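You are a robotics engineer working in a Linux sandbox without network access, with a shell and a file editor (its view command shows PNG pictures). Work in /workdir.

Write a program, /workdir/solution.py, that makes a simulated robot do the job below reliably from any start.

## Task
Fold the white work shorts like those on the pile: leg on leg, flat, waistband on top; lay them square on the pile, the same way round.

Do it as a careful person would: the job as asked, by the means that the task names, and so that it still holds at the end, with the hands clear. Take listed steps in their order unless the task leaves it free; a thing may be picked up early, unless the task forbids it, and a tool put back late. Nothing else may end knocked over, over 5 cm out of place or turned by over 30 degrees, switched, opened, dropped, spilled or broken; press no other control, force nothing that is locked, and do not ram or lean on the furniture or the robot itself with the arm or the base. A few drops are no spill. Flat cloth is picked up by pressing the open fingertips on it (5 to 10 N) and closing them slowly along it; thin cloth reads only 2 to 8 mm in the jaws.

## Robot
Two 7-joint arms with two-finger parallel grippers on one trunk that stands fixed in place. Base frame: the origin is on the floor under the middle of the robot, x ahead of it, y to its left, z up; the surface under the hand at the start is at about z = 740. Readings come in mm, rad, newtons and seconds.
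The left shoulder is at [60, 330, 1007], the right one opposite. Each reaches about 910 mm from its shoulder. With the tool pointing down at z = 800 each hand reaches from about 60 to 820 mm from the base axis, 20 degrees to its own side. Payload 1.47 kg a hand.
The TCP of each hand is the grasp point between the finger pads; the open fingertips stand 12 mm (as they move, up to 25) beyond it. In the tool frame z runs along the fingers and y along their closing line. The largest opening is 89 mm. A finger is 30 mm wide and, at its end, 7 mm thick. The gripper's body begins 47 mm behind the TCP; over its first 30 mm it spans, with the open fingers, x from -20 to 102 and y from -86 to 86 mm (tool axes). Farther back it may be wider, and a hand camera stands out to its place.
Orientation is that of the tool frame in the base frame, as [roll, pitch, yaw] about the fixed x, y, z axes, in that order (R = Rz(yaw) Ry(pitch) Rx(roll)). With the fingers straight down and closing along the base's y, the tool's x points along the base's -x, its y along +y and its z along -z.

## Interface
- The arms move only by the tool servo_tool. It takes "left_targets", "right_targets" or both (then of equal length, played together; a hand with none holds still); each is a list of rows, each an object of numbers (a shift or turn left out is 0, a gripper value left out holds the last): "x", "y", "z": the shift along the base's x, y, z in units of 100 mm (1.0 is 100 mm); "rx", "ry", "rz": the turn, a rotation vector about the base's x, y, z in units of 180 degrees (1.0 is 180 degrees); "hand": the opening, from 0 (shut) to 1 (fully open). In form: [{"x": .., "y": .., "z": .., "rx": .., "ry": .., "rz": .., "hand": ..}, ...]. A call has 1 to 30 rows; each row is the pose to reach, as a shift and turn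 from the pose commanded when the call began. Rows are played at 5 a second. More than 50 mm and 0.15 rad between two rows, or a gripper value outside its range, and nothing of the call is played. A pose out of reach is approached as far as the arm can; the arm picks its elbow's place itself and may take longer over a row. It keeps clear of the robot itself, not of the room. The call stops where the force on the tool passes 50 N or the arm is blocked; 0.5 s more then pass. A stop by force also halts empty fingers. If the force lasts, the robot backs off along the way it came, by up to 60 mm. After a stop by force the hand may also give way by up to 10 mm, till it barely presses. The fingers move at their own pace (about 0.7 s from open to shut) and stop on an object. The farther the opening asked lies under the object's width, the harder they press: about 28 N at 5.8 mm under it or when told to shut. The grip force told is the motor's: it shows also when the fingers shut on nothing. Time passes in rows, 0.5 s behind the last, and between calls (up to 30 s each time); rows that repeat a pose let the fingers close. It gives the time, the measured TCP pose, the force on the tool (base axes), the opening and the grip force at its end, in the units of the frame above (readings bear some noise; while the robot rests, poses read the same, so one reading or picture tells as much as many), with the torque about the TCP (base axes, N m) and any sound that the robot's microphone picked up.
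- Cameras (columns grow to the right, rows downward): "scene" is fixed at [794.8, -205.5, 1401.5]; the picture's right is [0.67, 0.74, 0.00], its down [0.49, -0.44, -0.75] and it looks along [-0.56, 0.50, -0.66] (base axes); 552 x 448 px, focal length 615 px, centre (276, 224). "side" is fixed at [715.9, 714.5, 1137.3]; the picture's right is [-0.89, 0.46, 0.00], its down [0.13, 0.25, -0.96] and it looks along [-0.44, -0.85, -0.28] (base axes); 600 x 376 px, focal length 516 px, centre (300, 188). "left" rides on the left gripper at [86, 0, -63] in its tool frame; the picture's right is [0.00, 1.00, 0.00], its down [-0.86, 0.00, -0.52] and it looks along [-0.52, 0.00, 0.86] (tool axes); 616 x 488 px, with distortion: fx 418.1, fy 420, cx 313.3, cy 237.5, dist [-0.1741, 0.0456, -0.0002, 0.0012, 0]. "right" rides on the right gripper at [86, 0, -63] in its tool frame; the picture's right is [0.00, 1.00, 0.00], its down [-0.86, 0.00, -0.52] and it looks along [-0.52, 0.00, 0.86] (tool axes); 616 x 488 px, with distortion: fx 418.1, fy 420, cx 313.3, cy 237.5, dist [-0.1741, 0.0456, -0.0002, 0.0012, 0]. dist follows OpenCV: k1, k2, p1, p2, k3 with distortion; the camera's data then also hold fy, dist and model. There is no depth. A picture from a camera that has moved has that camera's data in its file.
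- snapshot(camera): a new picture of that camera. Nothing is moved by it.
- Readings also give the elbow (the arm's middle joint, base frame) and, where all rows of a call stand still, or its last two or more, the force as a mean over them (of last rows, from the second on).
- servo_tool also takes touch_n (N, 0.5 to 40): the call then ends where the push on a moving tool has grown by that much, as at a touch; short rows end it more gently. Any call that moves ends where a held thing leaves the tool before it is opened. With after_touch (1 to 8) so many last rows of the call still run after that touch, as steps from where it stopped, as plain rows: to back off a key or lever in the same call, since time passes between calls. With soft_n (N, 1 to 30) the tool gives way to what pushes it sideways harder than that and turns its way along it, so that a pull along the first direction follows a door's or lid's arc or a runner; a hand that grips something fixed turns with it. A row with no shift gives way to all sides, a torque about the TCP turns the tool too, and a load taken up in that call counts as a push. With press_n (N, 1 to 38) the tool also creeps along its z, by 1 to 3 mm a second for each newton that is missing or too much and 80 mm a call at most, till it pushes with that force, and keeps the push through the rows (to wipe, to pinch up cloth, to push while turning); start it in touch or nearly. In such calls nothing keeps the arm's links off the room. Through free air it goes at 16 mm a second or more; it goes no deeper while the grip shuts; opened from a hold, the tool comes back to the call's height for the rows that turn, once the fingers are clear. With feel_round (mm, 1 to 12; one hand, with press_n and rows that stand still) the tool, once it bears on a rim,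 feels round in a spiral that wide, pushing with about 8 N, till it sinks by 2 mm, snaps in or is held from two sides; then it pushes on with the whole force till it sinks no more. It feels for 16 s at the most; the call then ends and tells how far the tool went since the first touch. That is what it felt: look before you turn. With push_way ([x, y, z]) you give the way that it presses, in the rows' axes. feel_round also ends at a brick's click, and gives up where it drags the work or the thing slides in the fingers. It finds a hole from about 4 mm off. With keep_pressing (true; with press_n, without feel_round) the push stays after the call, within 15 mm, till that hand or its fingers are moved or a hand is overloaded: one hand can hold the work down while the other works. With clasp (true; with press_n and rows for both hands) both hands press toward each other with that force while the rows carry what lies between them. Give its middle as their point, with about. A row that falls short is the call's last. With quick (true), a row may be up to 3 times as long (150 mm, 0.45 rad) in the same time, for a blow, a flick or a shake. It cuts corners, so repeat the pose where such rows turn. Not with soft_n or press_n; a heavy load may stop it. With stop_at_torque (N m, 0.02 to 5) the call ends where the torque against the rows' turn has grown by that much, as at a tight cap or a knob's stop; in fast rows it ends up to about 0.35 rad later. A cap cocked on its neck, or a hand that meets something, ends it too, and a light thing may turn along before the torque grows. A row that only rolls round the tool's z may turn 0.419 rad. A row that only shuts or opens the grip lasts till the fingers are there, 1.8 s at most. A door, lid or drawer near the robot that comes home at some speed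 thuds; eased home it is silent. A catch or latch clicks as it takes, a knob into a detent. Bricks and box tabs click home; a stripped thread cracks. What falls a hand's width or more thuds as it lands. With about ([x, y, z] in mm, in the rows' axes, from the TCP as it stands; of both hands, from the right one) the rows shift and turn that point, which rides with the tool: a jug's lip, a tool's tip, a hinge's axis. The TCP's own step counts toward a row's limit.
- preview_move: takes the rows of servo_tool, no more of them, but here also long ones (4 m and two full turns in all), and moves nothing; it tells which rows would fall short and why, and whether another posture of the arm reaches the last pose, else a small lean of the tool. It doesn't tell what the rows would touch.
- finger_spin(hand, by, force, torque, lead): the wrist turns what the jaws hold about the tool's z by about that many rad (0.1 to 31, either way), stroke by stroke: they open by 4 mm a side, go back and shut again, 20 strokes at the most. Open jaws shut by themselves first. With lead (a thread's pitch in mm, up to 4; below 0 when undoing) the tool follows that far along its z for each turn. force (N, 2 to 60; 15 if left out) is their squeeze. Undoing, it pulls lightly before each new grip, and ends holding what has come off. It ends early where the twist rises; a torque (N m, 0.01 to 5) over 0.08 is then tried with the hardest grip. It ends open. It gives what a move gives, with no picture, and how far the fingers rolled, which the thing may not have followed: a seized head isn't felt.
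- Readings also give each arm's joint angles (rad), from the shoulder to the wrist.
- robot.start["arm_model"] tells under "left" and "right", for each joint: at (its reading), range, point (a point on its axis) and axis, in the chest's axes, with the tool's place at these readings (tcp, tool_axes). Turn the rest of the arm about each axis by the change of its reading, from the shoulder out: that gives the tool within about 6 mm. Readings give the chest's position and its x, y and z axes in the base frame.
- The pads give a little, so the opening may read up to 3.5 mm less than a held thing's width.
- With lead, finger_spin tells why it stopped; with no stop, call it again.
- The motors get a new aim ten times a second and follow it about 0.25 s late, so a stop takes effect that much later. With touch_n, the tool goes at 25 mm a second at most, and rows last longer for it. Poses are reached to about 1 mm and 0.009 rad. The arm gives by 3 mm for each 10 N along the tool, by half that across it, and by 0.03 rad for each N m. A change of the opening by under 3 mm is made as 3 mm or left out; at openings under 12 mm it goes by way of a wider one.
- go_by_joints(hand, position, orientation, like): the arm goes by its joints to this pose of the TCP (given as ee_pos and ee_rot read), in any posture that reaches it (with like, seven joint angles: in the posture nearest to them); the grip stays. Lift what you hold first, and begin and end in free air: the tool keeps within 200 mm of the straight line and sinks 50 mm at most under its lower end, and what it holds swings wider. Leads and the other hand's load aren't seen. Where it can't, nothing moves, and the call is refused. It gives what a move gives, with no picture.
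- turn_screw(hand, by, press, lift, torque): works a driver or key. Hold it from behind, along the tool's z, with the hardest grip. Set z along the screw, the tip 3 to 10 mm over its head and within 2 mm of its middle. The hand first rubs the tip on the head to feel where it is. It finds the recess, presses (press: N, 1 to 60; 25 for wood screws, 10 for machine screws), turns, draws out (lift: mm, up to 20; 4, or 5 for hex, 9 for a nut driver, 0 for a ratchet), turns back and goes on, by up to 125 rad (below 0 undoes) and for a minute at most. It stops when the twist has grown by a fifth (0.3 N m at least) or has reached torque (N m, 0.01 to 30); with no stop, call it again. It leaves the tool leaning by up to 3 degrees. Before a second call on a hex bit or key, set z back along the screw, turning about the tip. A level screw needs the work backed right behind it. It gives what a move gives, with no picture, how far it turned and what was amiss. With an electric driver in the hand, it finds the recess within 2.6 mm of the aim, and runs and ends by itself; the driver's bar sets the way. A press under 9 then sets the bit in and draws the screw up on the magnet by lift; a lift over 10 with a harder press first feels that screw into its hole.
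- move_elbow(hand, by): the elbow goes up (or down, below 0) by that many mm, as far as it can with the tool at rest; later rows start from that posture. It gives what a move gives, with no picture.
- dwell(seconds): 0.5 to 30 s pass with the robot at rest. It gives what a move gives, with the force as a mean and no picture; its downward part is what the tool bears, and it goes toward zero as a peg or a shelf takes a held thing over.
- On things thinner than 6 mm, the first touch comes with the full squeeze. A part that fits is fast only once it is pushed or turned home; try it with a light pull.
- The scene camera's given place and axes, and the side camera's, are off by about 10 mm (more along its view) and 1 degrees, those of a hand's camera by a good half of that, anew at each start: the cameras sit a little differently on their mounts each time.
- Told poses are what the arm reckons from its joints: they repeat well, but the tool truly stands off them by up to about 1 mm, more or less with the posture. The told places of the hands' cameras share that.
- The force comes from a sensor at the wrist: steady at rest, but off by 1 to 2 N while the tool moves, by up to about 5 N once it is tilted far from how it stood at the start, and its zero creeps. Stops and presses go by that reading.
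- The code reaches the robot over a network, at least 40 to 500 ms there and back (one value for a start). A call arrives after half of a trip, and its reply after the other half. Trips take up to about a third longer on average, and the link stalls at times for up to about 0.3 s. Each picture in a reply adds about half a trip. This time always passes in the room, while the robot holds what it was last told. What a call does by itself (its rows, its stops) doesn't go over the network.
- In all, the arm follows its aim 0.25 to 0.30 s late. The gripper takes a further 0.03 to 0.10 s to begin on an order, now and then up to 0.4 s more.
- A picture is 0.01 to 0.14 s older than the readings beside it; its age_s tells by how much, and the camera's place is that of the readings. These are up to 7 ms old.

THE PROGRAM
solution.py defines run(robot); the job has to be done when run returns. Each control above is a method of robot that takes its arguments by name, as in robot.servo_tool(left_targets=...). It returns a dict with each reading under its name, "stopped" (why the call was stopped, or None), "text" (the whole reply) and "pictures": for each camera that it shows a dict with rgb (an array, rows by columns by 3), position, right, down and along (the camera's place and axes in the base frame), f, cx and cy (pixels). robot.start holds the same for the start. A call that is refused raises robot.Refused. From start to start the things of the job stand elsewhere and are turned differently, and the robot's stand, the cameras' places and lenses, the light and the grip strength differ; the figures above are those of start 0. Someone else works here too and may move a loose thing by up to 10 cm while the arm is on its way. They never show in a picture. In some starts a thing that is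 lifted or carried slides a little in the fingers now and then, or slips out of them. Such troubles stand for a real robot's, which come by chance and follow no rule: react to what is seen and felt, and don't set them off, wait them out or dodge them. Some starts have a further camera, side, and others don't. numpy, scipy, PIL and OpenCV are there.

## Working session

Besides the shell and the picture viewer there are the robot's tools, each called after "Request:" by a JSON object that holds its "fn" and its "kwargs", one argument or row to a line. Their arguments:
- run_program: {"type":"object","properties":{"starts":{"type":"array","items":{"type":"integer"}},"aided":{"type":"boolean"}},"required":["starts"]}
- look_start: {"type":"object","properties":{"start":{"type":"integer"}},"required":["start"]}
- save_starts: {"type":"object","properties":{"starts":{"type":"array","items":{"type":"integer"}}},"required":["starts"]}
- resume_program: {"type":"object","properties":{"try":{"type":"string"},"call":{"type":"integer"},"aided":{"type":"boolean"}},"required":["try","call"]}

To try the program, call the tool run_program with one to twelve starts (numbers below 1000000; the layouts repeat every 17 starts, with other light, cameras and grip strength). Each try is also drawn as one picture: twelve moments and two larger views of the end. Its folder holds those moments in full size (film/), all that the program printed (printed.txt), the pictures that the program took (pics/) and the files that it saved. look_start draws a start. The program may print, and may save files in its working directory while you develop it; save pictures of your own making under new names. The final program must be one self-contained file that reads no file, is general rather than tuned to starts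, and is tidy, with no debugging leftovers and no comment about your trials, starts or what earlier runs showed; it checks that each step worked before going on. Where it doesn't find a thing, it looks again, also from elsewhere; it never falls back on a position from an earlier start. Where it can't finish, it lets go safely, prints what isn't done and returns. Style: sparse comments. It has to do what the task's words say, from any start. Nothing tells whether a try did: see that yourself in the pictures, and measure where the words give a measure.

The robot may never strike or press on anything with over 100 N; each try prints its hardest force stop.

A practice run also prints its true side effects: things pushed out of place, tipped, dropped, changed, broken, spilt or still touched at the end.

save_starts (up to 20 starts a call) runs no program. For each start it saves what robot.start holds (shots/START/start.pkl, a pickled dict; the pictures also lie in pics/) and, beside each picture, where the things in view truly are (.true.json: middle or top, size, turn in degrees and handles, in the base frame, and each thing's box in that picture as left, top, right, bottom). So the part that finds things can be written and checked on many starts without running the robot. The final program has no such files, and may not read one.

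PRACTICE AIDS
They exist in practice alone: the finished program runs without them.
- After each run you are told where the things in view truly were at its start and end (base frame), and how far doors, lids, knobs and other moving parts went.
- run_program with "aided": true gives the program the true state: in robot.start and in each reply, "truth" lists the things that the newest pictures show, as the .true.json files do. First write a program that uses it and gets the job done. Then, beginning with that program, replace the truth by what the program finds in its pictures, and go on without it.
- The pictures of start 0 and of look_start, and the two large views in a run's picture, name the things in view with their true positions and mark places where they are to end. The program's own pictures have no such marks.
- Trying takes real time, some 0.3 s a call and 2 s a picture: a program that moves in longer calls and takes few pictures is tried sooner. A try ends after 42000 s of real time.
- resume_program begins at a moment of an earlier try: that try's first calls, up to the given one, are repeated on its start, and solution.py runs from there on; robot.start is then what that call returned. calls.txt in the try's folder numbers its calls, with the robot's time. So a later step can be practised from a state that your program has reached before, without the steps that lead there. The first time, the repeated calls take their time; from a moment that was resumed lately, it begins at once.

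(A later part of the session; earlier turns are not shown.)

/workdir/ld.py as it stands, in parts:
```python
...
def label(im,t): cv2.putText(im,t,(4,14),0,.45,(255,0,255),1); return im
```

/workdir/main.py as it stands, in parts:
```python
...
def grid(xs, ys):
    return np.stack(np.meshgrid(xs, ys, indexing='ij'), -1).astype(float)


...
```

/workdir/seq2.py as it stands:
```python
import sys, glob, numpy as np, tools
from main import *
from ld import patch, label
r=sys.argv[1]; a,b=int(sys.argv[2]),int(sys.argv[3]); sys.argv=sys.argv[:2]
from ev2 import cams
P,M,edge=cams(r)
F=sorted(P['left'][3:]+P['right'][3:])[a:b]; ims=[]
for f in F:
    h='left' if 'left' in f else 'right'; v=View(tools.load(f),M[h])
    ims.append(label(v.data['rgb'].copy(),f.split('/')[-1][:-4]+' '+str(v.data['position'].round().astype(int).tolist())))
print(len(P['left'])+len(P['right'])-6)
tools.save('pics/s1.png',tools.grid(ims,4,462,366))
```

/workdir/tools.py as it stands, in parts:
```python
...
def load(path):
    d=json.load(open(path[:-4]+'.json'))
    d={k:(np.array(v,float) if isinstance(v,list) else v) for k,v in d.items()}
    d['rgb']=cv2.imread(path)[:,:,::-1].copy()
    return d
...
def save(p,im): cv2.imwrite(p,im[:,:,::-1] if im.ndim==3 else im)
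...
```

Request:
{"fn": "run_program", "kwargs": {
  "starts": [172,173,175,177,179,180,181,182,183,184,185,186]
}}

```text
start 172: the program ran to its end; ended at 274 s after 155 calls; force stops 0; side effects: none; picture: runs/017_start172/film.png
truly, at the start (base frame, mm): white work shorts middle [531.0, 196.0, 773.0], its own corners (two of the hem, then the upper outer ends) [[482.0, 198.0, 741.0], [507.0, 83.0, 741.0], [617.0, 87.0, 745.0], [618.0, 238.0, 743.0]], the middle of its top edge [564.0, 124.0, 741.0], 19% lying open; ribbed paste roller middle [350.0, -420.0, 772.0], turned -90.0 degrees; press roller middle [420.0, -420.0, 772.0], turned -90.0 degrees
truly, at the end (base frame, mm): white work shorts middle [517.0, 622.0, 782.0], its own corners (two of the hem, then the upper outer ends) [[492.0, 477.0, 776.0], [526.0, 451.0, 775.0], [648.0, 528.0, 771.0], [625.0, 527.0, 786.0]], the middle of its top edge [700.0, 697.0, 789.0], 31% lying open; ribbed paste roller middle [350.0, -420.0, 772.0], turned -90.0 degrees; press roller middle [420.0, -420.0, 772.0], turned -90.0 degrees; guide rod middle [480.0, -420.0, 772.0], turned -90.0 degrees; roller rest middle [445.0, -420.0, 758.0], turned -90.0 degrees; roll spindle middle [540.0, -427.0, 772.0], turned -90.0 degrees

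start 173: the program ran to its end; ended at 329 s after 167 calls; force stops 0; side effects: none; picture: runs/017_start173/film.png
truly, at the start (base frame, mm): white work shorts middle [542.0, -174.0, 773.0], its own corners (two of the hem, then the upper outer ends) [[498.0, -155.0, 741.0], [480.0, -271.0, 741.0], [585.0, -306.0, 745.0], [639.0, -165.0, 743.0]], the middle of its top edge [549.0, -253.0, 741.0], 19% lying open; folded white work shorts middle [575.0, 303.0, 764.0], turned -99.0 degrees; folded white work shorts middle [571.0, 311.0, 748.0], turned -102.0 degrees
truly, at the end (base frame, mm): white work shorts middle [569.0, 324.0, 782.0], its own corners (two of the hem, then the upper outer ends) [[598.0, 167.0, 774.0], [630.0, 155.0, 791.0], [722.0, 291.0, 780.0], [686.0, 255.0, 787.0]], the middle of its top edge [723.0, 428.0, 797.0], 32% lying open; ribbed paste roller middle [350.0, -670.0, 772.0], turned -90.0 degrees; press roller middle [420.0, -670.0, 772.0], turned -90.0 degrees; folded white work shorts middle [575.0, 303.0, 764.0], turned -99.0 degrees

start 175: the program ran to its end; ended at 264 s after 143 calls; force stops 0; side effects: none; picture: runs/017_start175/film.png
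truly, at the start (base frame, mm): white work shorts middle [510.0, 4.0, 773.0], its own corners (two of the hem, then the upper outer ends) [[464.0, 20.0, 741.0], [453.0, -97.0, 741.0], [559.0, -126.0, 745.0], [606.0, 17.0, 743.0]], the middle of its top edge [520.0, -75.0, 741.0], 19% lying open; folded white work shorts middle [464.0, 398.0, 764.0], turned -92.0 degrees; folded white work shorts middle [456.0, 399.0, 748.0], turned -94.0 degrees; press roller middle [420.0, -570.0, 772.0], turned -90.0 degrees; ribbed paste roller middle [350.0, -570.0, 772.0], turned -90.0 degrees; guide rod middle [480.0, -570.0, 772.0], turned -90.0 degrees
truly, at the end (base frame, mm): white work shorts middle [455.0, 416.0, 782.0], its own corners (two of the hem, then the upper outer ends) [[494.0, 261.0, 774.0], [550.0, 272.0, 774.0], [604.0, 381.0, 788.0], [592.0, 364.0, 790.0]], the middle of its top edge [603.0, 537.0, 776.0], 31% lying open; folded white work shorts middle [464.0, 398.0, 764.0], turned -92.0 degrees; ribbed paste roller middle [350.0, -570.0, 772.0], turned -90.0 degrees; press roller middle [420.0, -570.0, 772.0], turned -90.0 degrees; guide rod middle [480.0, -570.0, 772.0], turned -90.0 degrees; folded white work shorts middle [456.0, 399.0, 748.0], turned -94.0 degrees; roller rest middle [445.0, -570.0, 758.0], turned -90.0 degrees; roll spindle middle [540.0, -577.0, 772.0], turned -90.0 degrees

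start 177: the program ran to its end; ended at 301 s after 159 calls; force stops 0; side effects: none; picture: runs/017_start177/film.png
truly, at the start (base frame, mm): white work shorts middle [511.0, 100.0, 773.0], its own corners (two of the hem, then the upper outer ends) [[470.0, 127.0, 741.0], [432.0, 16.0, 741.0], [528.0, -38.0, 745.0], [607.0, 91.0, 743.0]], the middle of its top edge [502.0, 21.0, 741.0], 19% lying open; folded white work shorts middle [596.0, 423.0, 764.0], turned -75.0 degrees; folded white work shorts middle [587.0, 430.0, 748.0], turned -77.0 degrees; guide rod middle [480.0, -470.0, 772.0], turned -90.0 degrees; press roller middle [420.0, -470.0, 772.0], turned -90.0 degrees; roller rest middle [445.0, -470.0, 758.0], turned -90.0 degrees
truly, at the end (base frame, mm): white work shorts middle [571.0, 438.0, 782.0], its own corners (two of the hem, then the upper outer ends) [[670.0, 296.0, 775.0], [699.0, 310.0, 775.0], [721.0, 471.0, 786.0], [714.0, 455.0, 796.0]], the middle of its top edge [664.0, 607.0, 775.0], 31% lying open; ribbed paste roller middle [350.0, -470.0, 772.0], turned -90.0 degrees; press roller middle [420.0, -470.0, 772.0], turned -90.0 degrees; guide rod middle [480.0, -470.0, 772.0], turned -90.0 degrees; roller rest middle [445.0, -470.0, 758.0], turned -90.0 degrees; roll spindle middle [540.0, -477.0, 772.0], turned -90.0 degrees; folded white work shorts middle [592.0, 421.0, 764.0], turned -73.0 degrees

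start 179: the program ran to its end; ended at 377 s after 179 calls; force stops 0; side effects: none; picture: runs/017_start179/film.png
truly, at the start (base frame, mm): white work shorts middle [404.0, 52.0, 773.0], its own corners (two of the hem, then the upper outer ends) [[364.0, 80.0, 741.0], [322.0, -30.0, 741.0], [416.0, -87.0, 745.0], [500.0, 39.0, 743.0]], the middle of its top edge [393.0, -27.0, 741.0], 19% lying open; folded white work shorts middle [468.0, 496.0, 764.0], turned -69.0 degrees; guide rod middle [430.0, -520.0, 772.0], turned -90.0 degrees; press roller middle [370.0, -520.0, 772.0], turned -90.0 degrees
truly, at the end (base frame, mm): white work shorts middle [456.0, 505.0, 782.0], its own corners (two of the hem, then the upper outer ends) [[554.0, 387.0, 774.0], [589.0, 375.0, 780.0], [603.0, 566.0, 777.0], [601.0, 517.0, 789.0]], the middle of its top edge [531.0, 685.0, 800.0], 32% lying open; press roller middle [370.0, -520.0, 772.0], turned -90.0 degrees; guide rod middle [430.0, -520.0, 772.0], turned -90.0 degrees; ribbed paste roller middle [300.0, -520.0, 772.0], turned -90.0 degrees; roller rest middle [395.0, -520.0, 758.0], turned -90.0 degrees; folded white work shorts middle [468.0, 496.0, 764.0], turned -69.0 degrees; roll spindle middle [490.0, -527.0, 772.0], turned -90.0 degrees; folded white work shorts middle [455.0, 506.0, 748.0], turned -72.0 degrees

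start 180: the program ran to its end; ended at 781 s after 411 calls; force stops 0; side effects: none; picture: runs/017_start180/film.png
truly, at the start (base frame, mm): white work shorts middle [539.0, 162.0, 773.0], its own corners (two of the hem, then the upper outer ends) [[491.0, 152.0, 741.0], [544.0, 47.0, 741.0], [650.0, 79.0, 745.0], [613.0, 225.0, 743.0]], the middle of its top edge [590.0, 101.0, 741.0], 19% lying open; folded white work shorts middle [518.0, 493.0, 764.0], turned -111.0 degrees; guide rod middle [480.0, -420.0, 772.0], turned -90.0 degrees; folded white work shorts middle [523.0, 507.0, 748.0], turned -114.0 degrees; press roller middle [420.0, -420.0, 772.0], turned -90.0 degrees
truly, at the end (base frame, mm): white work shorts middle [498.0, 54.0, 751.0], its own corners (two of the hem, then the upper outer ends) [[288.0, 305.0, 749.0], [304.0, -229.0, 765.0], [697.0, -113.0, 760.0], [625.0, 222.0, 748.0]], the middle of its top edge [709.0, 65.0, 742.0], 53% lying open; ribbed paste roller middle [350.0, -420.0, 772.0], turned -90.0 degrees; press roller middle [420.0, -420.0, 772.0], turned -90.0 degrees; guide rod middle [480.0, -420.0, 772.0], turned -90.0 degrees; roller rest middle [445.0, -420.0, 758.0], turned -90.0 degrees; roll spindle middle [540.0, -427.0, 772.0], turned -90.0 degrees; folded white work shorts middle [518.0, 493.0, 764.0], turned -111.0 degrees; folded white work shorts middle [523.0, 507.0, 748.0], turned -114.0 degrees
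Not done: the waistband did not come free.

start 181: the program ran to its end; ended at 237 s after 135 calls; force stops 0; side effects: none; picture: runs/017_start181/film.png
truly, at the start (base frame, mm): white work shorts middle [568.0, -192.0, 773.0], its own corners (two of the hem, then the upper outer ends) [[520.0, -183.0, 741.0], [528.0, -300.0, 741.0], [637.0, -312.0, 745.0], [660.0, -163.0, 743.0]], the middle of its top edge [591.0, -268.0, 741.0], 19% lying open
truly, at the end (base frame, mm): white work shorts middle [630.0, 343.0, 783.0], its own corners (two of the hem, then the upper outer ends) [[663.0, 196.0, 774.0], [661.0, 160.0, 777.0], [777.0, 285.0, 775.0], [757.0, 275.0, 790.0]], the middle of its top edge [790.0, 454.0, 792.0], 30% lying open

start 182: the program ran to its end; ended at 780 s after 378 calls; force stops 0; side effects: none; picture: runs/017_start182/film.png
truly, at the start (base frame, mm): white work shorts middle [488.0, 178.0, 773.0], its own corners (two of the hem, then the upper outer ends) [[443.0, 197.0, 741.0], [427.0, 81.0, 741.0], [532.0, 47.0, 745.0], [585.0, 188.0, 743.0]], the middle of its top edge [495.0, 99.0, 741.0], 19% lying open; folded white work shorts middle [482.0, 509.0, 764.0], turned -87.0 degrees; roller rest middle [395.0, -420.0, 758.0], turned -90.0 degrees; folded white work shorts middle [474.0, 508.0, 748.0], turned -90.0 degrees; roll spindle middle [490.0, -427.0, 772.0], turned -90.0 degrees
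truly, at the end (base frame, mm): white work shorts middle [507.0, 589.0, 779.0], its own corners (two of the hem, then the upper outer ends) [[521.0, 392.0, 773.0], [626.0, 538.0, 764.0], [612.0, 717.0, 741.0], [610.0, 471.0, 783.0]], the middle of its top edge [610.0, 621.0, 811.0], 39% lying open; press roller middle [370.0, -420.0, 772.0], turned -90.0 degrees; guide rod middle [430.0, -420.0, 772.0], turned -90.0 degrees; ribbed paste roller middle [300.0, -420.0, 772.0], turned -90.0 degrees; roller rest middle [395.0, -420.0, 758.0], turned -90.0 degrees; roll spindle middle [490.0, -427.0, 772.0], turned -90.0 degrees; folded white work shorts middle [482.0, 509.0, 764.0], turned -87.0 degrees; folded white work shorts middle [474.0, 508.0, 748.0], turned -90.0 degrees; paster frame middle [425.0, -670.0, 791.0], turned -90.0 degrees
Not done: the cloth is out of reach.

start 183: the program ran to its end; ended at 264 s after 149 calls; force stops 0; side effects: none; picture: runs/017_start183/film.png
truly, at the start (base frame, mm): white work shorts middle [589.0, -6.0, 773.0], its own corners (two of the hem, then the upper outer ends) [[540.0, -3.0, 741.0], [562.0, -118.0, 741.0], [672.0, -117.0, 745.0], [677.0, 34.0, 743.0]], the middle of its top edge [621.0, -79.0, 741.0], 19% lying open; folded white work shorts middle [614.0, 336.0, 764.0], turned -95.0 degrees; folded white work shorts middle [606.0, 342.0, 748.0], turned -98.0 degrees
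truly, at the end (base frame, mm): white work shorts middle [607.0, 352.0, 782.0], its own corners (two of the hem, then the upper outer ends) [[644.0, 200.0, 774.0], [688.0, 199.0, 767.0], [752.0, 312.0, 790.0], [745.0, 310.0, 796.0]], the middle of its top edge [754.0, 477.0, 776.0], 31% lying open; ribbed paste roller middle [450.0, -570.0, 772.0], turned -90.0 degrees; press roller middle [520.0, -570.0, 772.0], turned -90.0 degrees; roller rest middle [545.0, -570.0, 758.0], turned -90.0 degrees; guide rod middle [580.0, -570.0, 772.0], turned -90.0 degrees

start 184: the program ran to its end; ended at 303 s after 157 calls; force stops 0; side effects: none; picture: runs/017_start184/film.png
truly, at the start (base frame, mm): white work shorts middle [505.0, -5.0, 773.0], its own corners (two of the hem, then the upper outer ends) [[466.0, 23.0, 741.0], [422.0, -86.0, 741.0], [516.0, -144.0, 745.0], [601.0, -19.0, 743.0]], the middle of its top edge [493.0, -84.0, 741.0], 19% lying open; folded white work shorts middle [580.0, 460.0, 764.0], turned -88.0 degrees
truly, at the end (base frame, mm): white work shorts middle [566.0, 478.0, 783.0], its own corners (two of the hem, then the upper outer ends) [[616.0, 326.0, 773.0], [633.0, 328.0, 774.0], [721.0, 451.0, 784.0], [704.0, 427.0, 786.0]], the middle of its top edge [700.0, 613.0, 795.0], 30% lying open; ribbed paste roller middle [350.0, -570.0, 772.0], turned -90.0 degrees; press roller middle [420.0, -570.0, 772.0], turned -90.0 degrees; guide rod middle [480.0, -570.0, 772.0], turned -90.0 degrees; roller rest middle [445.0, -570.0, 758.0], turned -90.0 degrees; folded white work shorts middle [580.0, 460.0, 764.0], turned -88.0 degrees; roll spindle middle [540.0, -577.0, 772.0], turned -90.0 degrees

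start 185: the program ran to its end; ended at 280 s after 153 calls; force stops 0; side effects: none; picture: runs/017_start185/film.png
truly, at the start (base frame, mm): white work shorts middle [540.0, 253.0, 773.0], its own corners (two of the hem, then the upper outer ends) [[492.0, 245.0, 741.0], [541.0, 138.0, 741.0], [648.0, 166.0, 745.0], [616.0, 313.0, 743.0]], the middle of its top edge [589.0, 190.0, 741.0], 19% lying open; folded white work shorts middle [493.0, 601.0, 764.0], turned -90.0 degrees; folded white work shorts middle [485.0, 600.0, 748.0], turned -93.0 degrees
truly, at the end (base frame, mm): white work shorts middle [471.0, 619.0, 783.0], its own corners (two of the hem, then the upper outer ends) [[556.0, 477.0, 778.0], [564.0, 478.0, 782.0], [624.0, 612.0, 779.0], [616.0, 580.0, 785.0]], the middle of its top edge [606.0, 764.0, 788.0], 30% lying open; ribbed paste roller middle [350.0, -320.0, 772.0], turned -90.0 degrees; press roller middle [420.0, -320.0, 772.0], turned -90.0 degrees; guide rod middle [480.0, -320.0, 772.0], turned -90.0 degrees; paster frame middle [475.0, -570.0, 791.0], turned -90.0 degrees; roller rest middle [445.0, -320.0, 758.0], turned -90.0 degrees; roll spindle middle [540.0, -327.0, 772.0], turned -90.0 degrees

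start 186: the program ran to its end; ended at 764 s after 462 calls; force stops 0; side effects: none; picture: runs/017_start186/film.png
truly, at the start (base frame, mm): white work shorts middle [616.0, 178.0, 773.0], its own corners (two of the hem, then the upper outer ends) [[572.0, 199.0, 741.0], [548.0, 85.0, 741.0], [651.0, 44.0, 745.0], [713.0, 181.0, 743.0]], the middle of its top edge [618.0, 98.0, 741.0], 19% lying open; guide rod middle [530.0, -320.0, 772.0], turned -90.0 degrees; press roller middle [470.0, -320.0, 772.0], turned -90.0 degrees; roller rest middle [495.0, -320.0, 758.0], turned -90.0 degrees; ribbed paste roller middle [400.0, -320.0, 772.0], turned -90.0 degrees
truly, at the end (base frame, mm): white work shorts middle [529.0, 783.0, 778.0], its own corners (two of the hem, then the upper outer ends) [[641.0, 587.0, 774.0], [659.0, 862.0, 741.0], [576.0, 880.0, 773.0], [664.0, 713.0, 781.0]], the middle of its top edge [612.0, 896.0, 789.0], 38% lying open; ribbed paste roller middle [400.0, -320.0, 772.0], turned -90.0 degrees; press roller middle [470.0, -320.0, 772.0], turned -90.0 degrees; guide rod middle [530.0, -320.0, 772.0], turned -90.0 degrees; roller rest middle [495.0, -320.0, 758.0], turned -90.0 degrees; paster frame middle [525.0, -575.0, 791.0], turned -87.0 degrees; roll spindle middle [590.0, -327.0, 772.0], turned -90.0 degrees
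truly, parts that move: left window handle turns from 0 (shut) to 90 (open) degrees: 0 at the start, 0 to 0 on the way, 0 at the end
Not done: the cloth is out of reach.
```

```bash
cd /workdir && cat > sq.sh <<'E'
#!/bin/bash
# sq.sh RUN a b OUT
python seq2.py runs/$1 $2 $3 && python -c "
from PIL import Image
im=Image.open('pics/s1.png'); im.resize((im.width*2//3,im.height*2//3)).save('pics/$4.png')"
E
chmod +x sq.sh && ./sq.sh 017_start182 0 36 s2
```

```text
63
```

View /workdir/pics/s2.png

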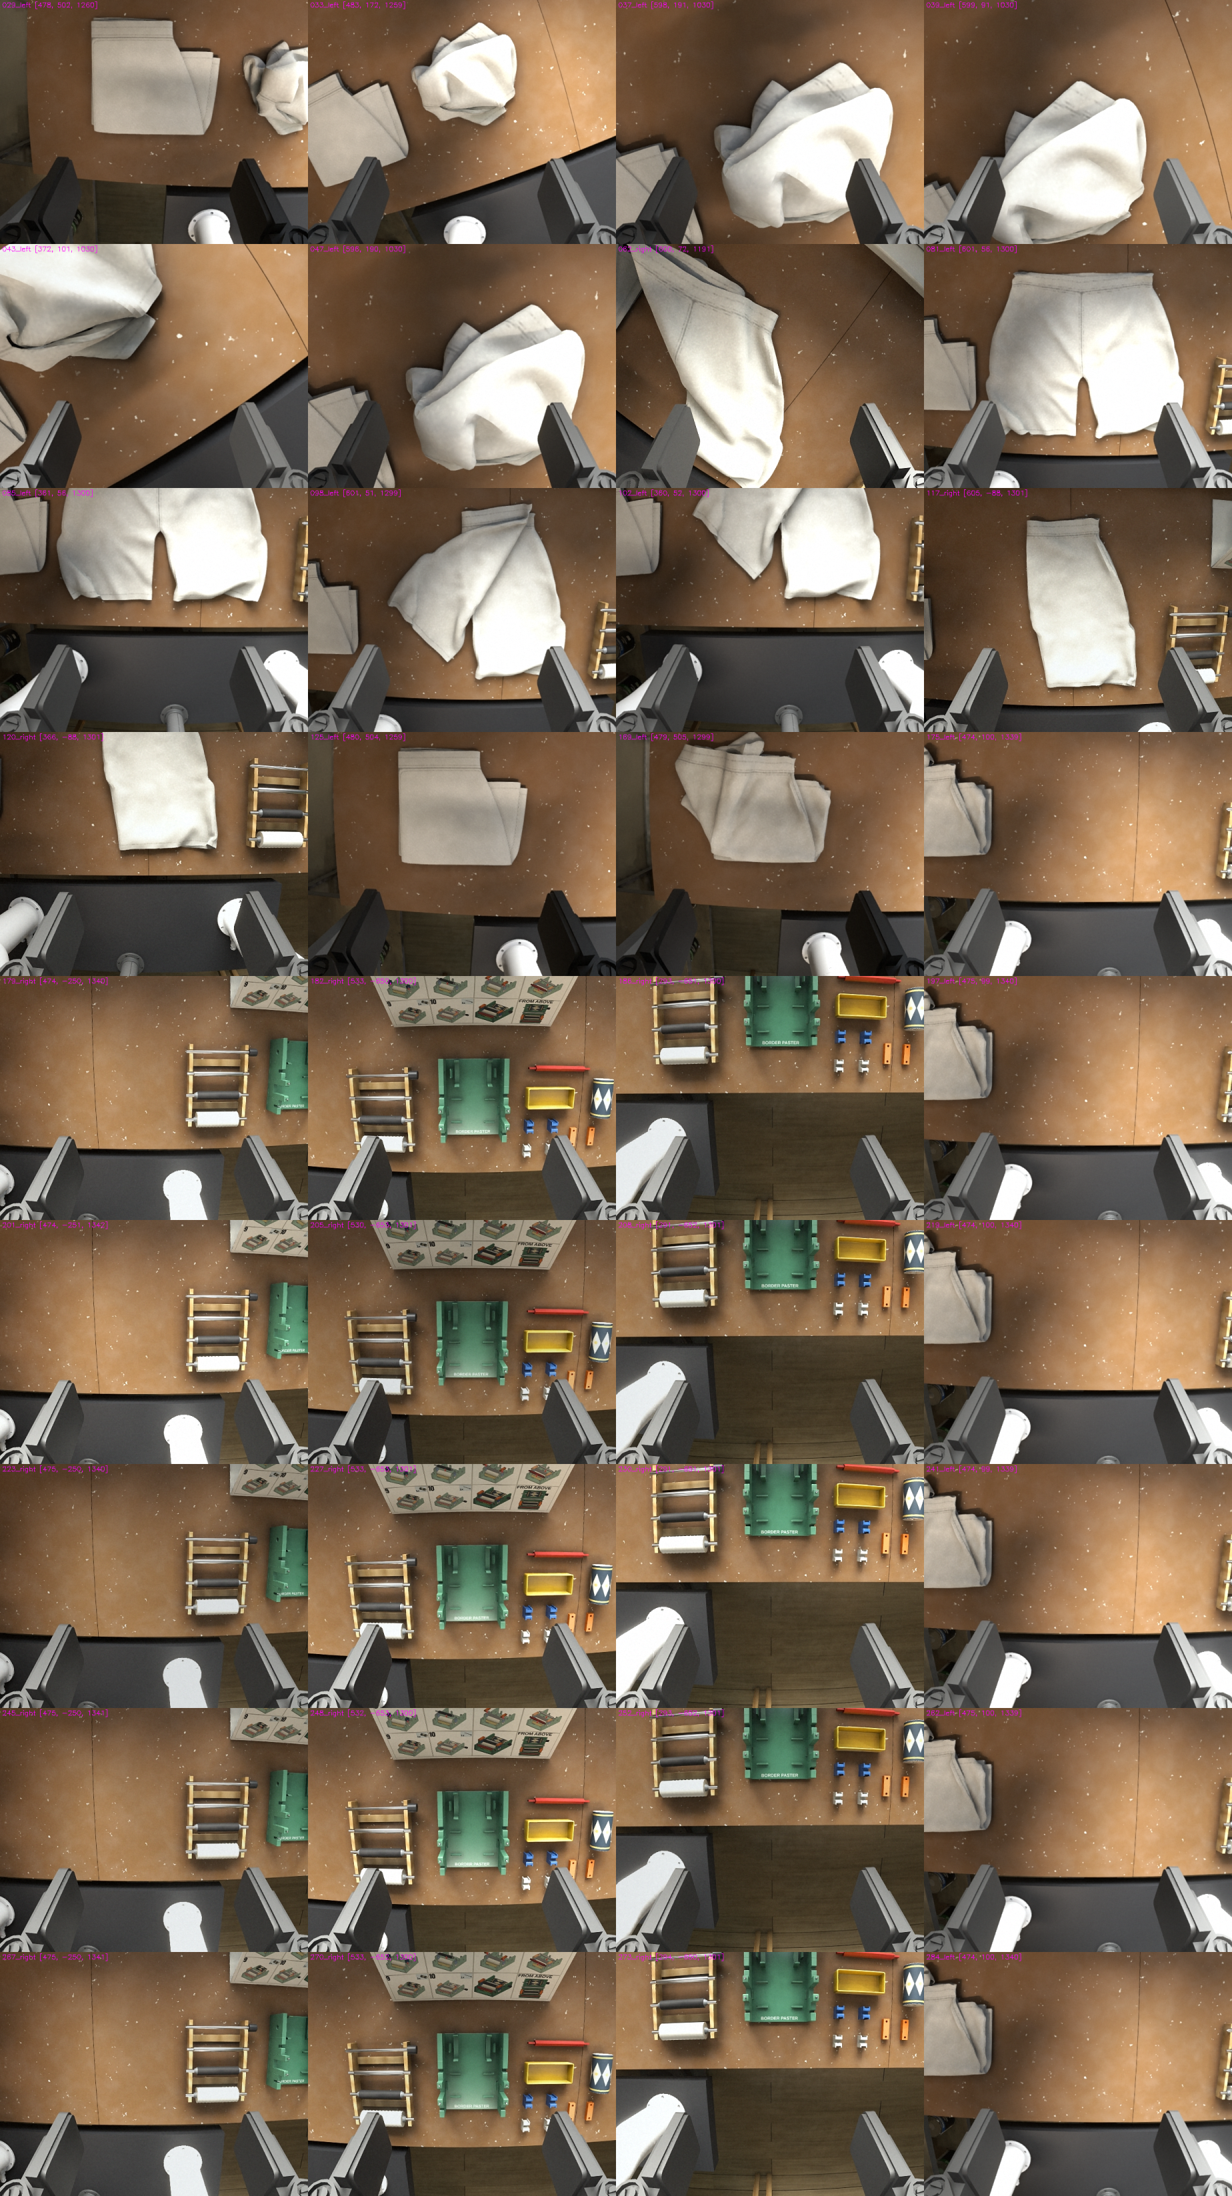

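```bash
cd /workdir && ./sq.sh 017_start186 0 28 s2; ./sq.sh 017_start180 0 48 s3
```

```text
56
47
```

View /workdir/pics/s2.png

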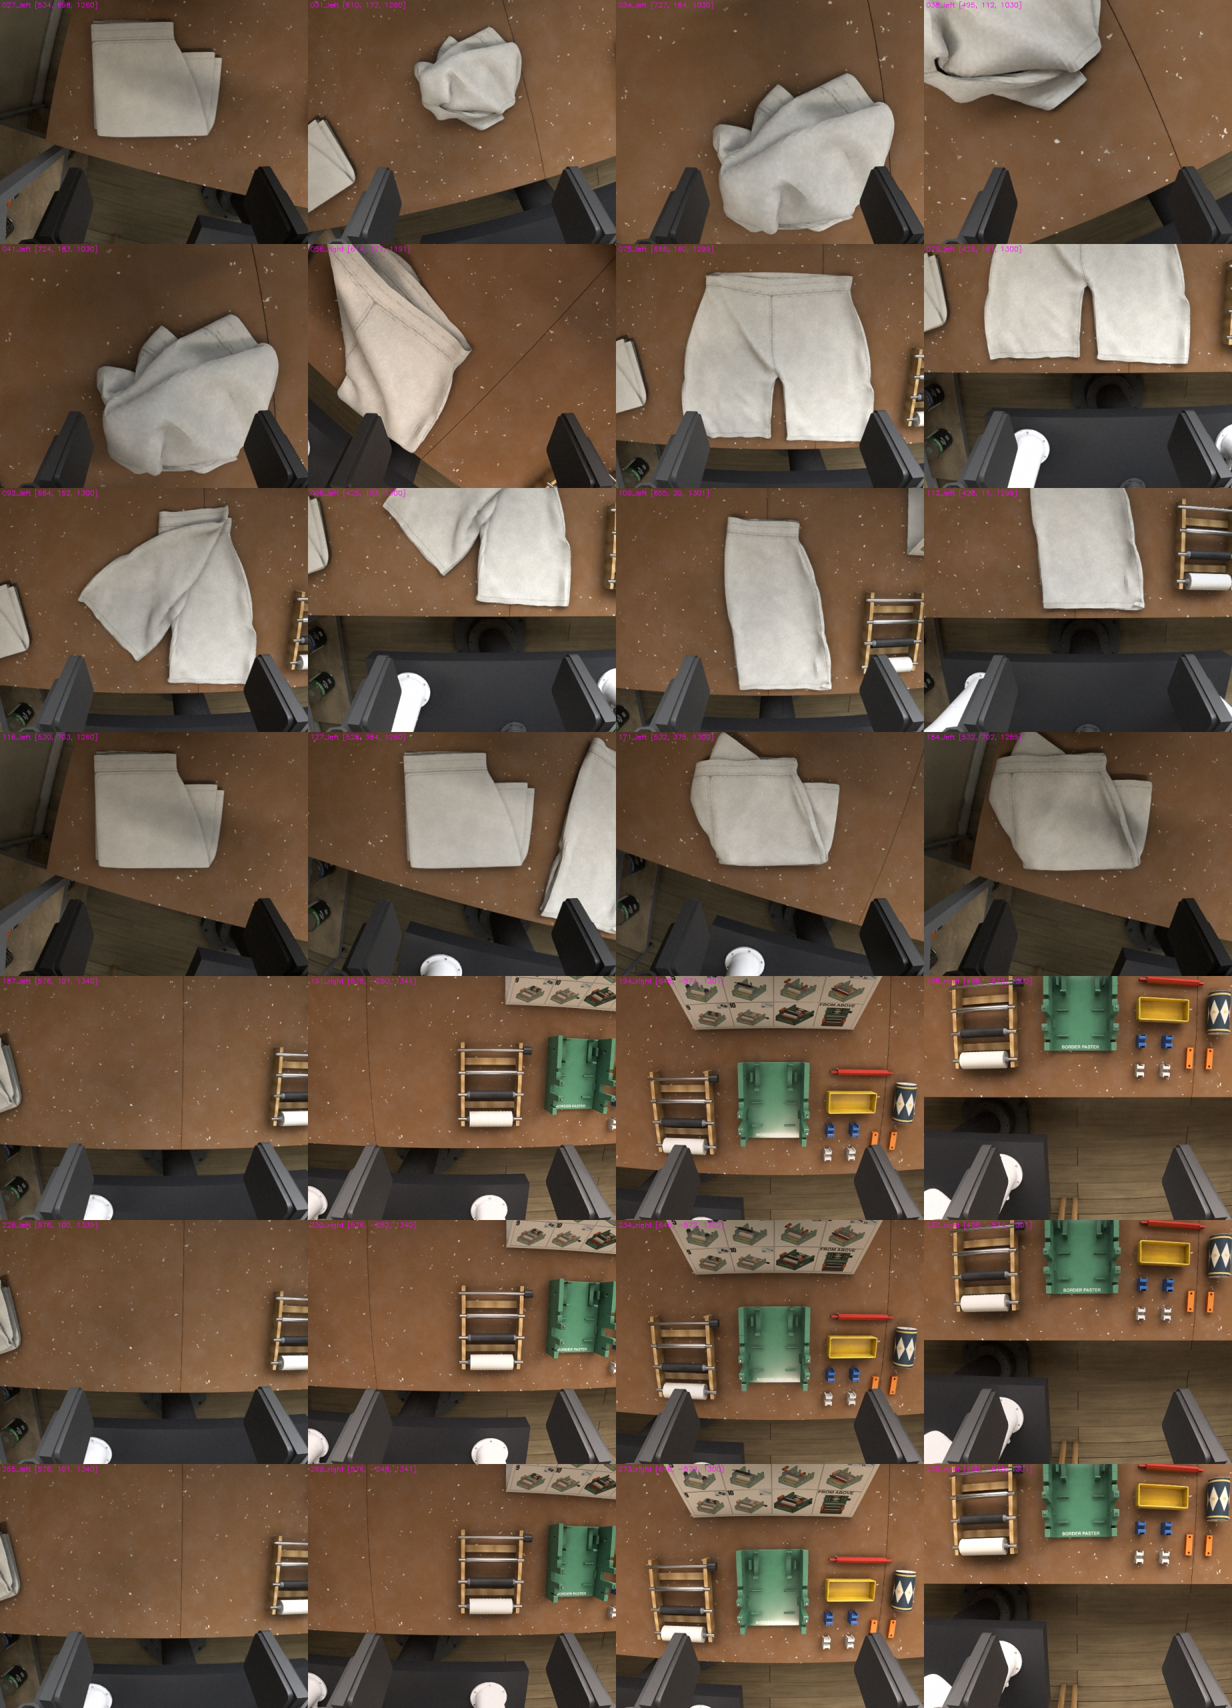

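View /workdir/pics/s3.png

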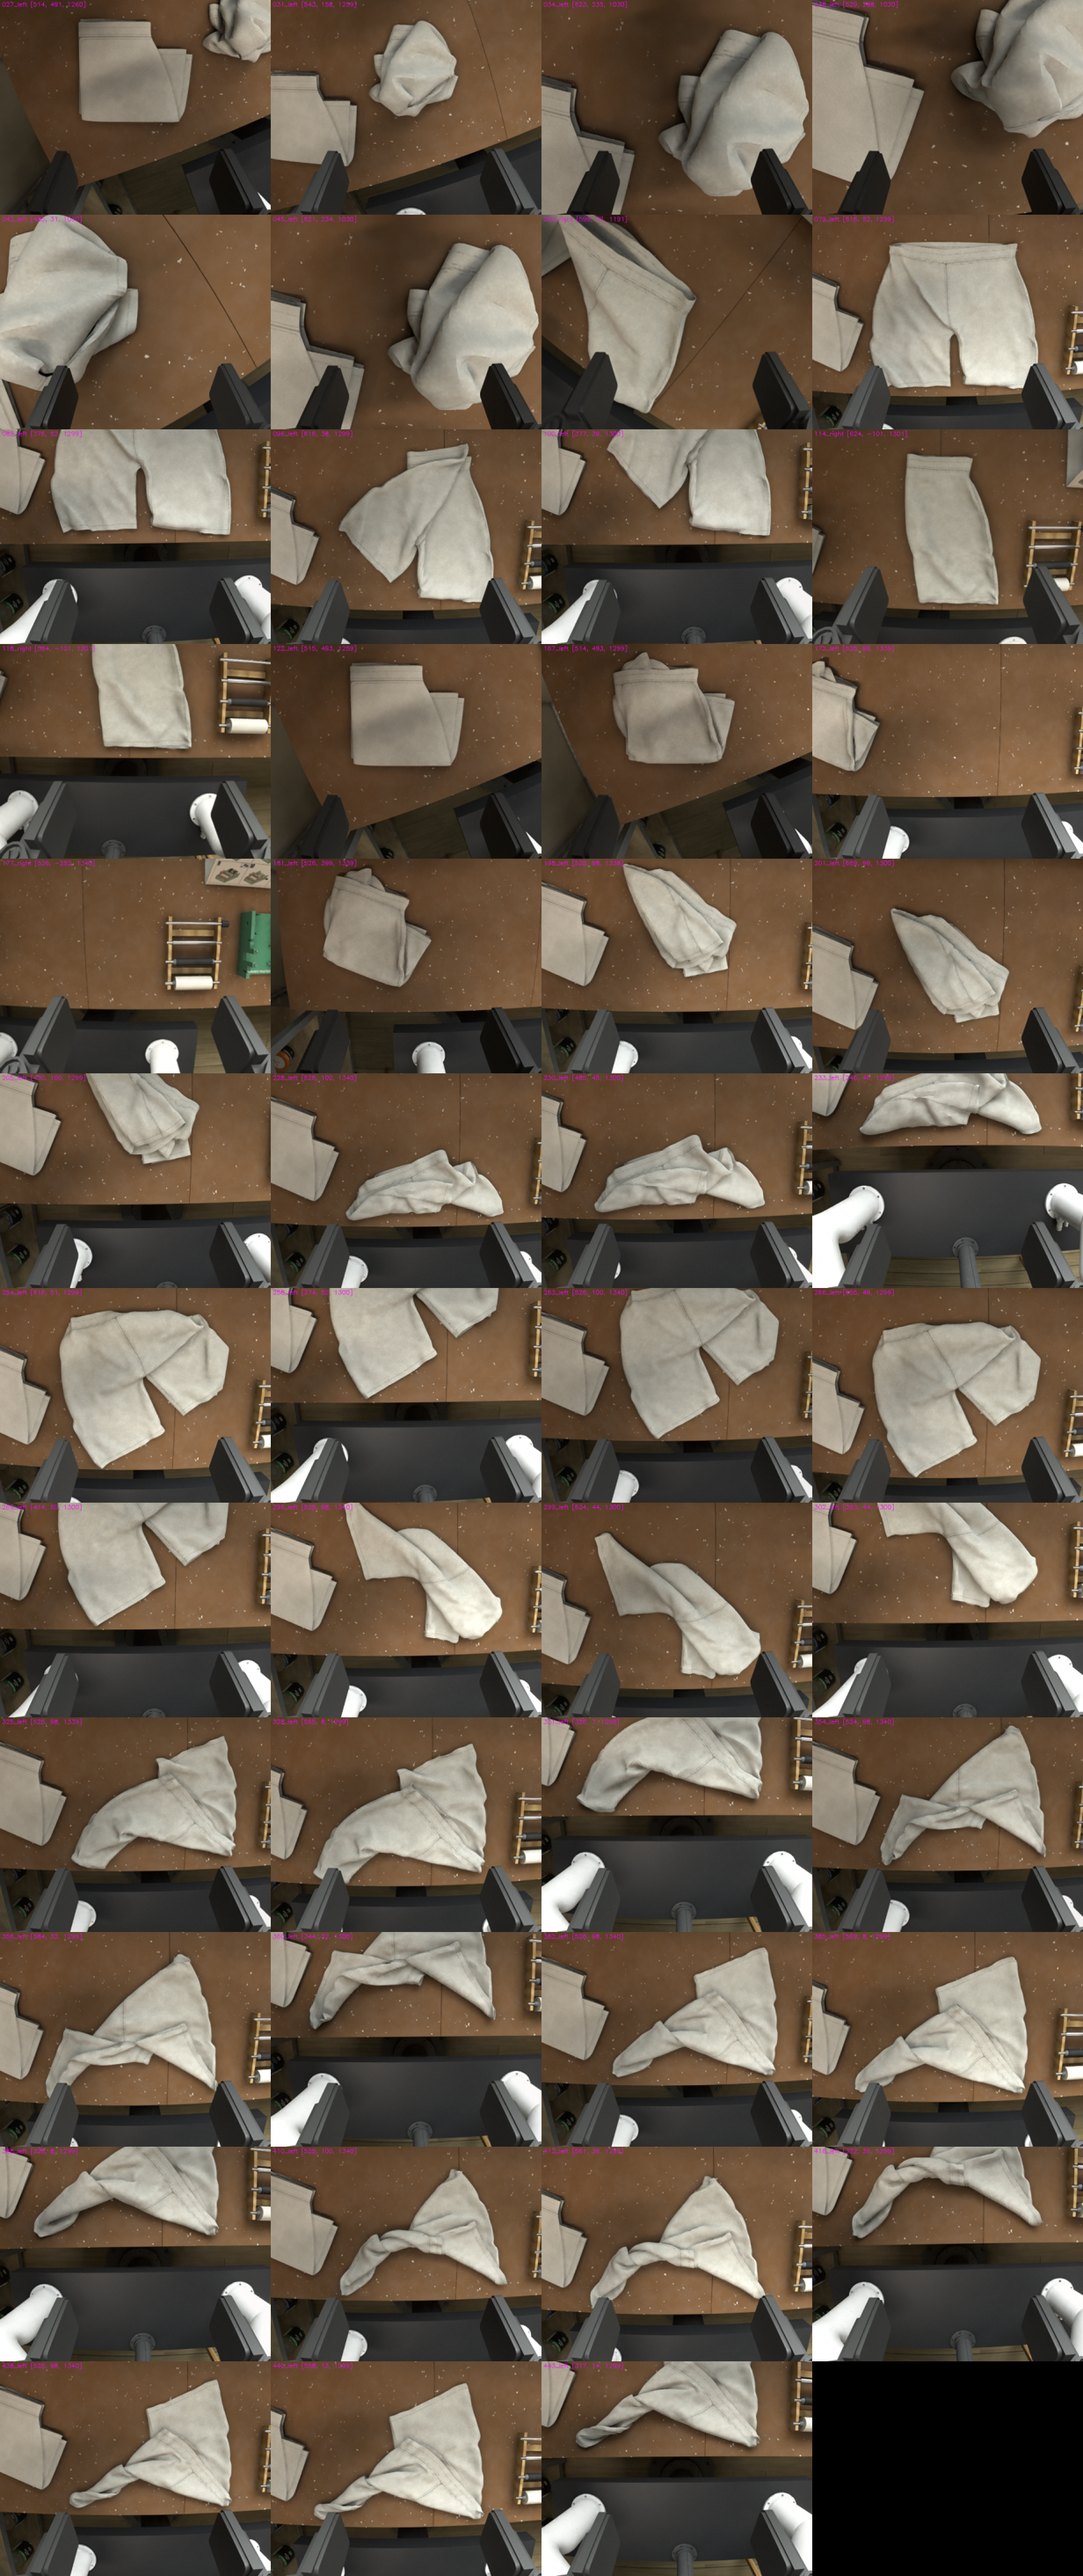

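```bash
cd /workdir && ls; python /tmp/s7.py '01[567]' > /dev/null; cat > /tmp/s11.py <<'E'
import pickle,numpy as np,sys
sys.path.insert(0,'/workdir')
from ld import *
R=pickle.load(open('/tmp/s7.pkl','rb'))
ims=[]
for x in R:
    if x['name'][:3]!='017': continue
    h=x['half'].copy()
    cv2.line(h,(int(50/1.5),int(280/1.5)),(int((50+x['gap'])/1.5),int(280/1.5)),(0,255,0),1)
    f=cv2.resize(x['fin'],None,fx=367/680,fy=367/680,interpolation=cv2.INTER_AREA)[:367]
    ims.append(label(np.hstack([h[:367],f[:367]]).copy(),f"{x['name']} ({x['lay']}) gap {x['gap']:.0f} jut {x['jut']:.0f}"))
tools.save('pics/s1.png',tools.grid(ims,3,ims[0].shape[1],ims[0].shape[0]))
E
python /tmp/s11.py; sed -n 1,60p runs/014_start5/printed.txt | cut -c1-220
```

```text
b3.py
cal.py
cp.py
devtail.py
dry.py
dry2.py
dry3.py
ed13.py
ed14.py
el.py
el2.py
endview.py
ev.py
ev2.py
ev3.py
fin.py
fl.py
fp.py
frame.py
hf.py
hz.py
kin.py
ld.py
lib.py
log.txt
main.py
main_009.py
main_010.py
main_011.py
main_012.py
main_013.py
main_014.py
main_015.py
main_016.py
main_017.py
mk.sh
mont.py
off.py
pics
q1.py
q2.py
q3.py
q4.py
runs
rw.py
sc.py
seq2.py
shots
show.py
so.py
so2.py
so3.py
solution.py
sq.py
sq.sh
stage.py
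start0
t1.py
t2.py
tc.py
tc2.py
tc3.pkl
tc3.py
tc4.py
tc5.pkl
tc5.py
tc6.pkl
tc6.py
tc7.py
tc8.py
tools.py
vis.py
```

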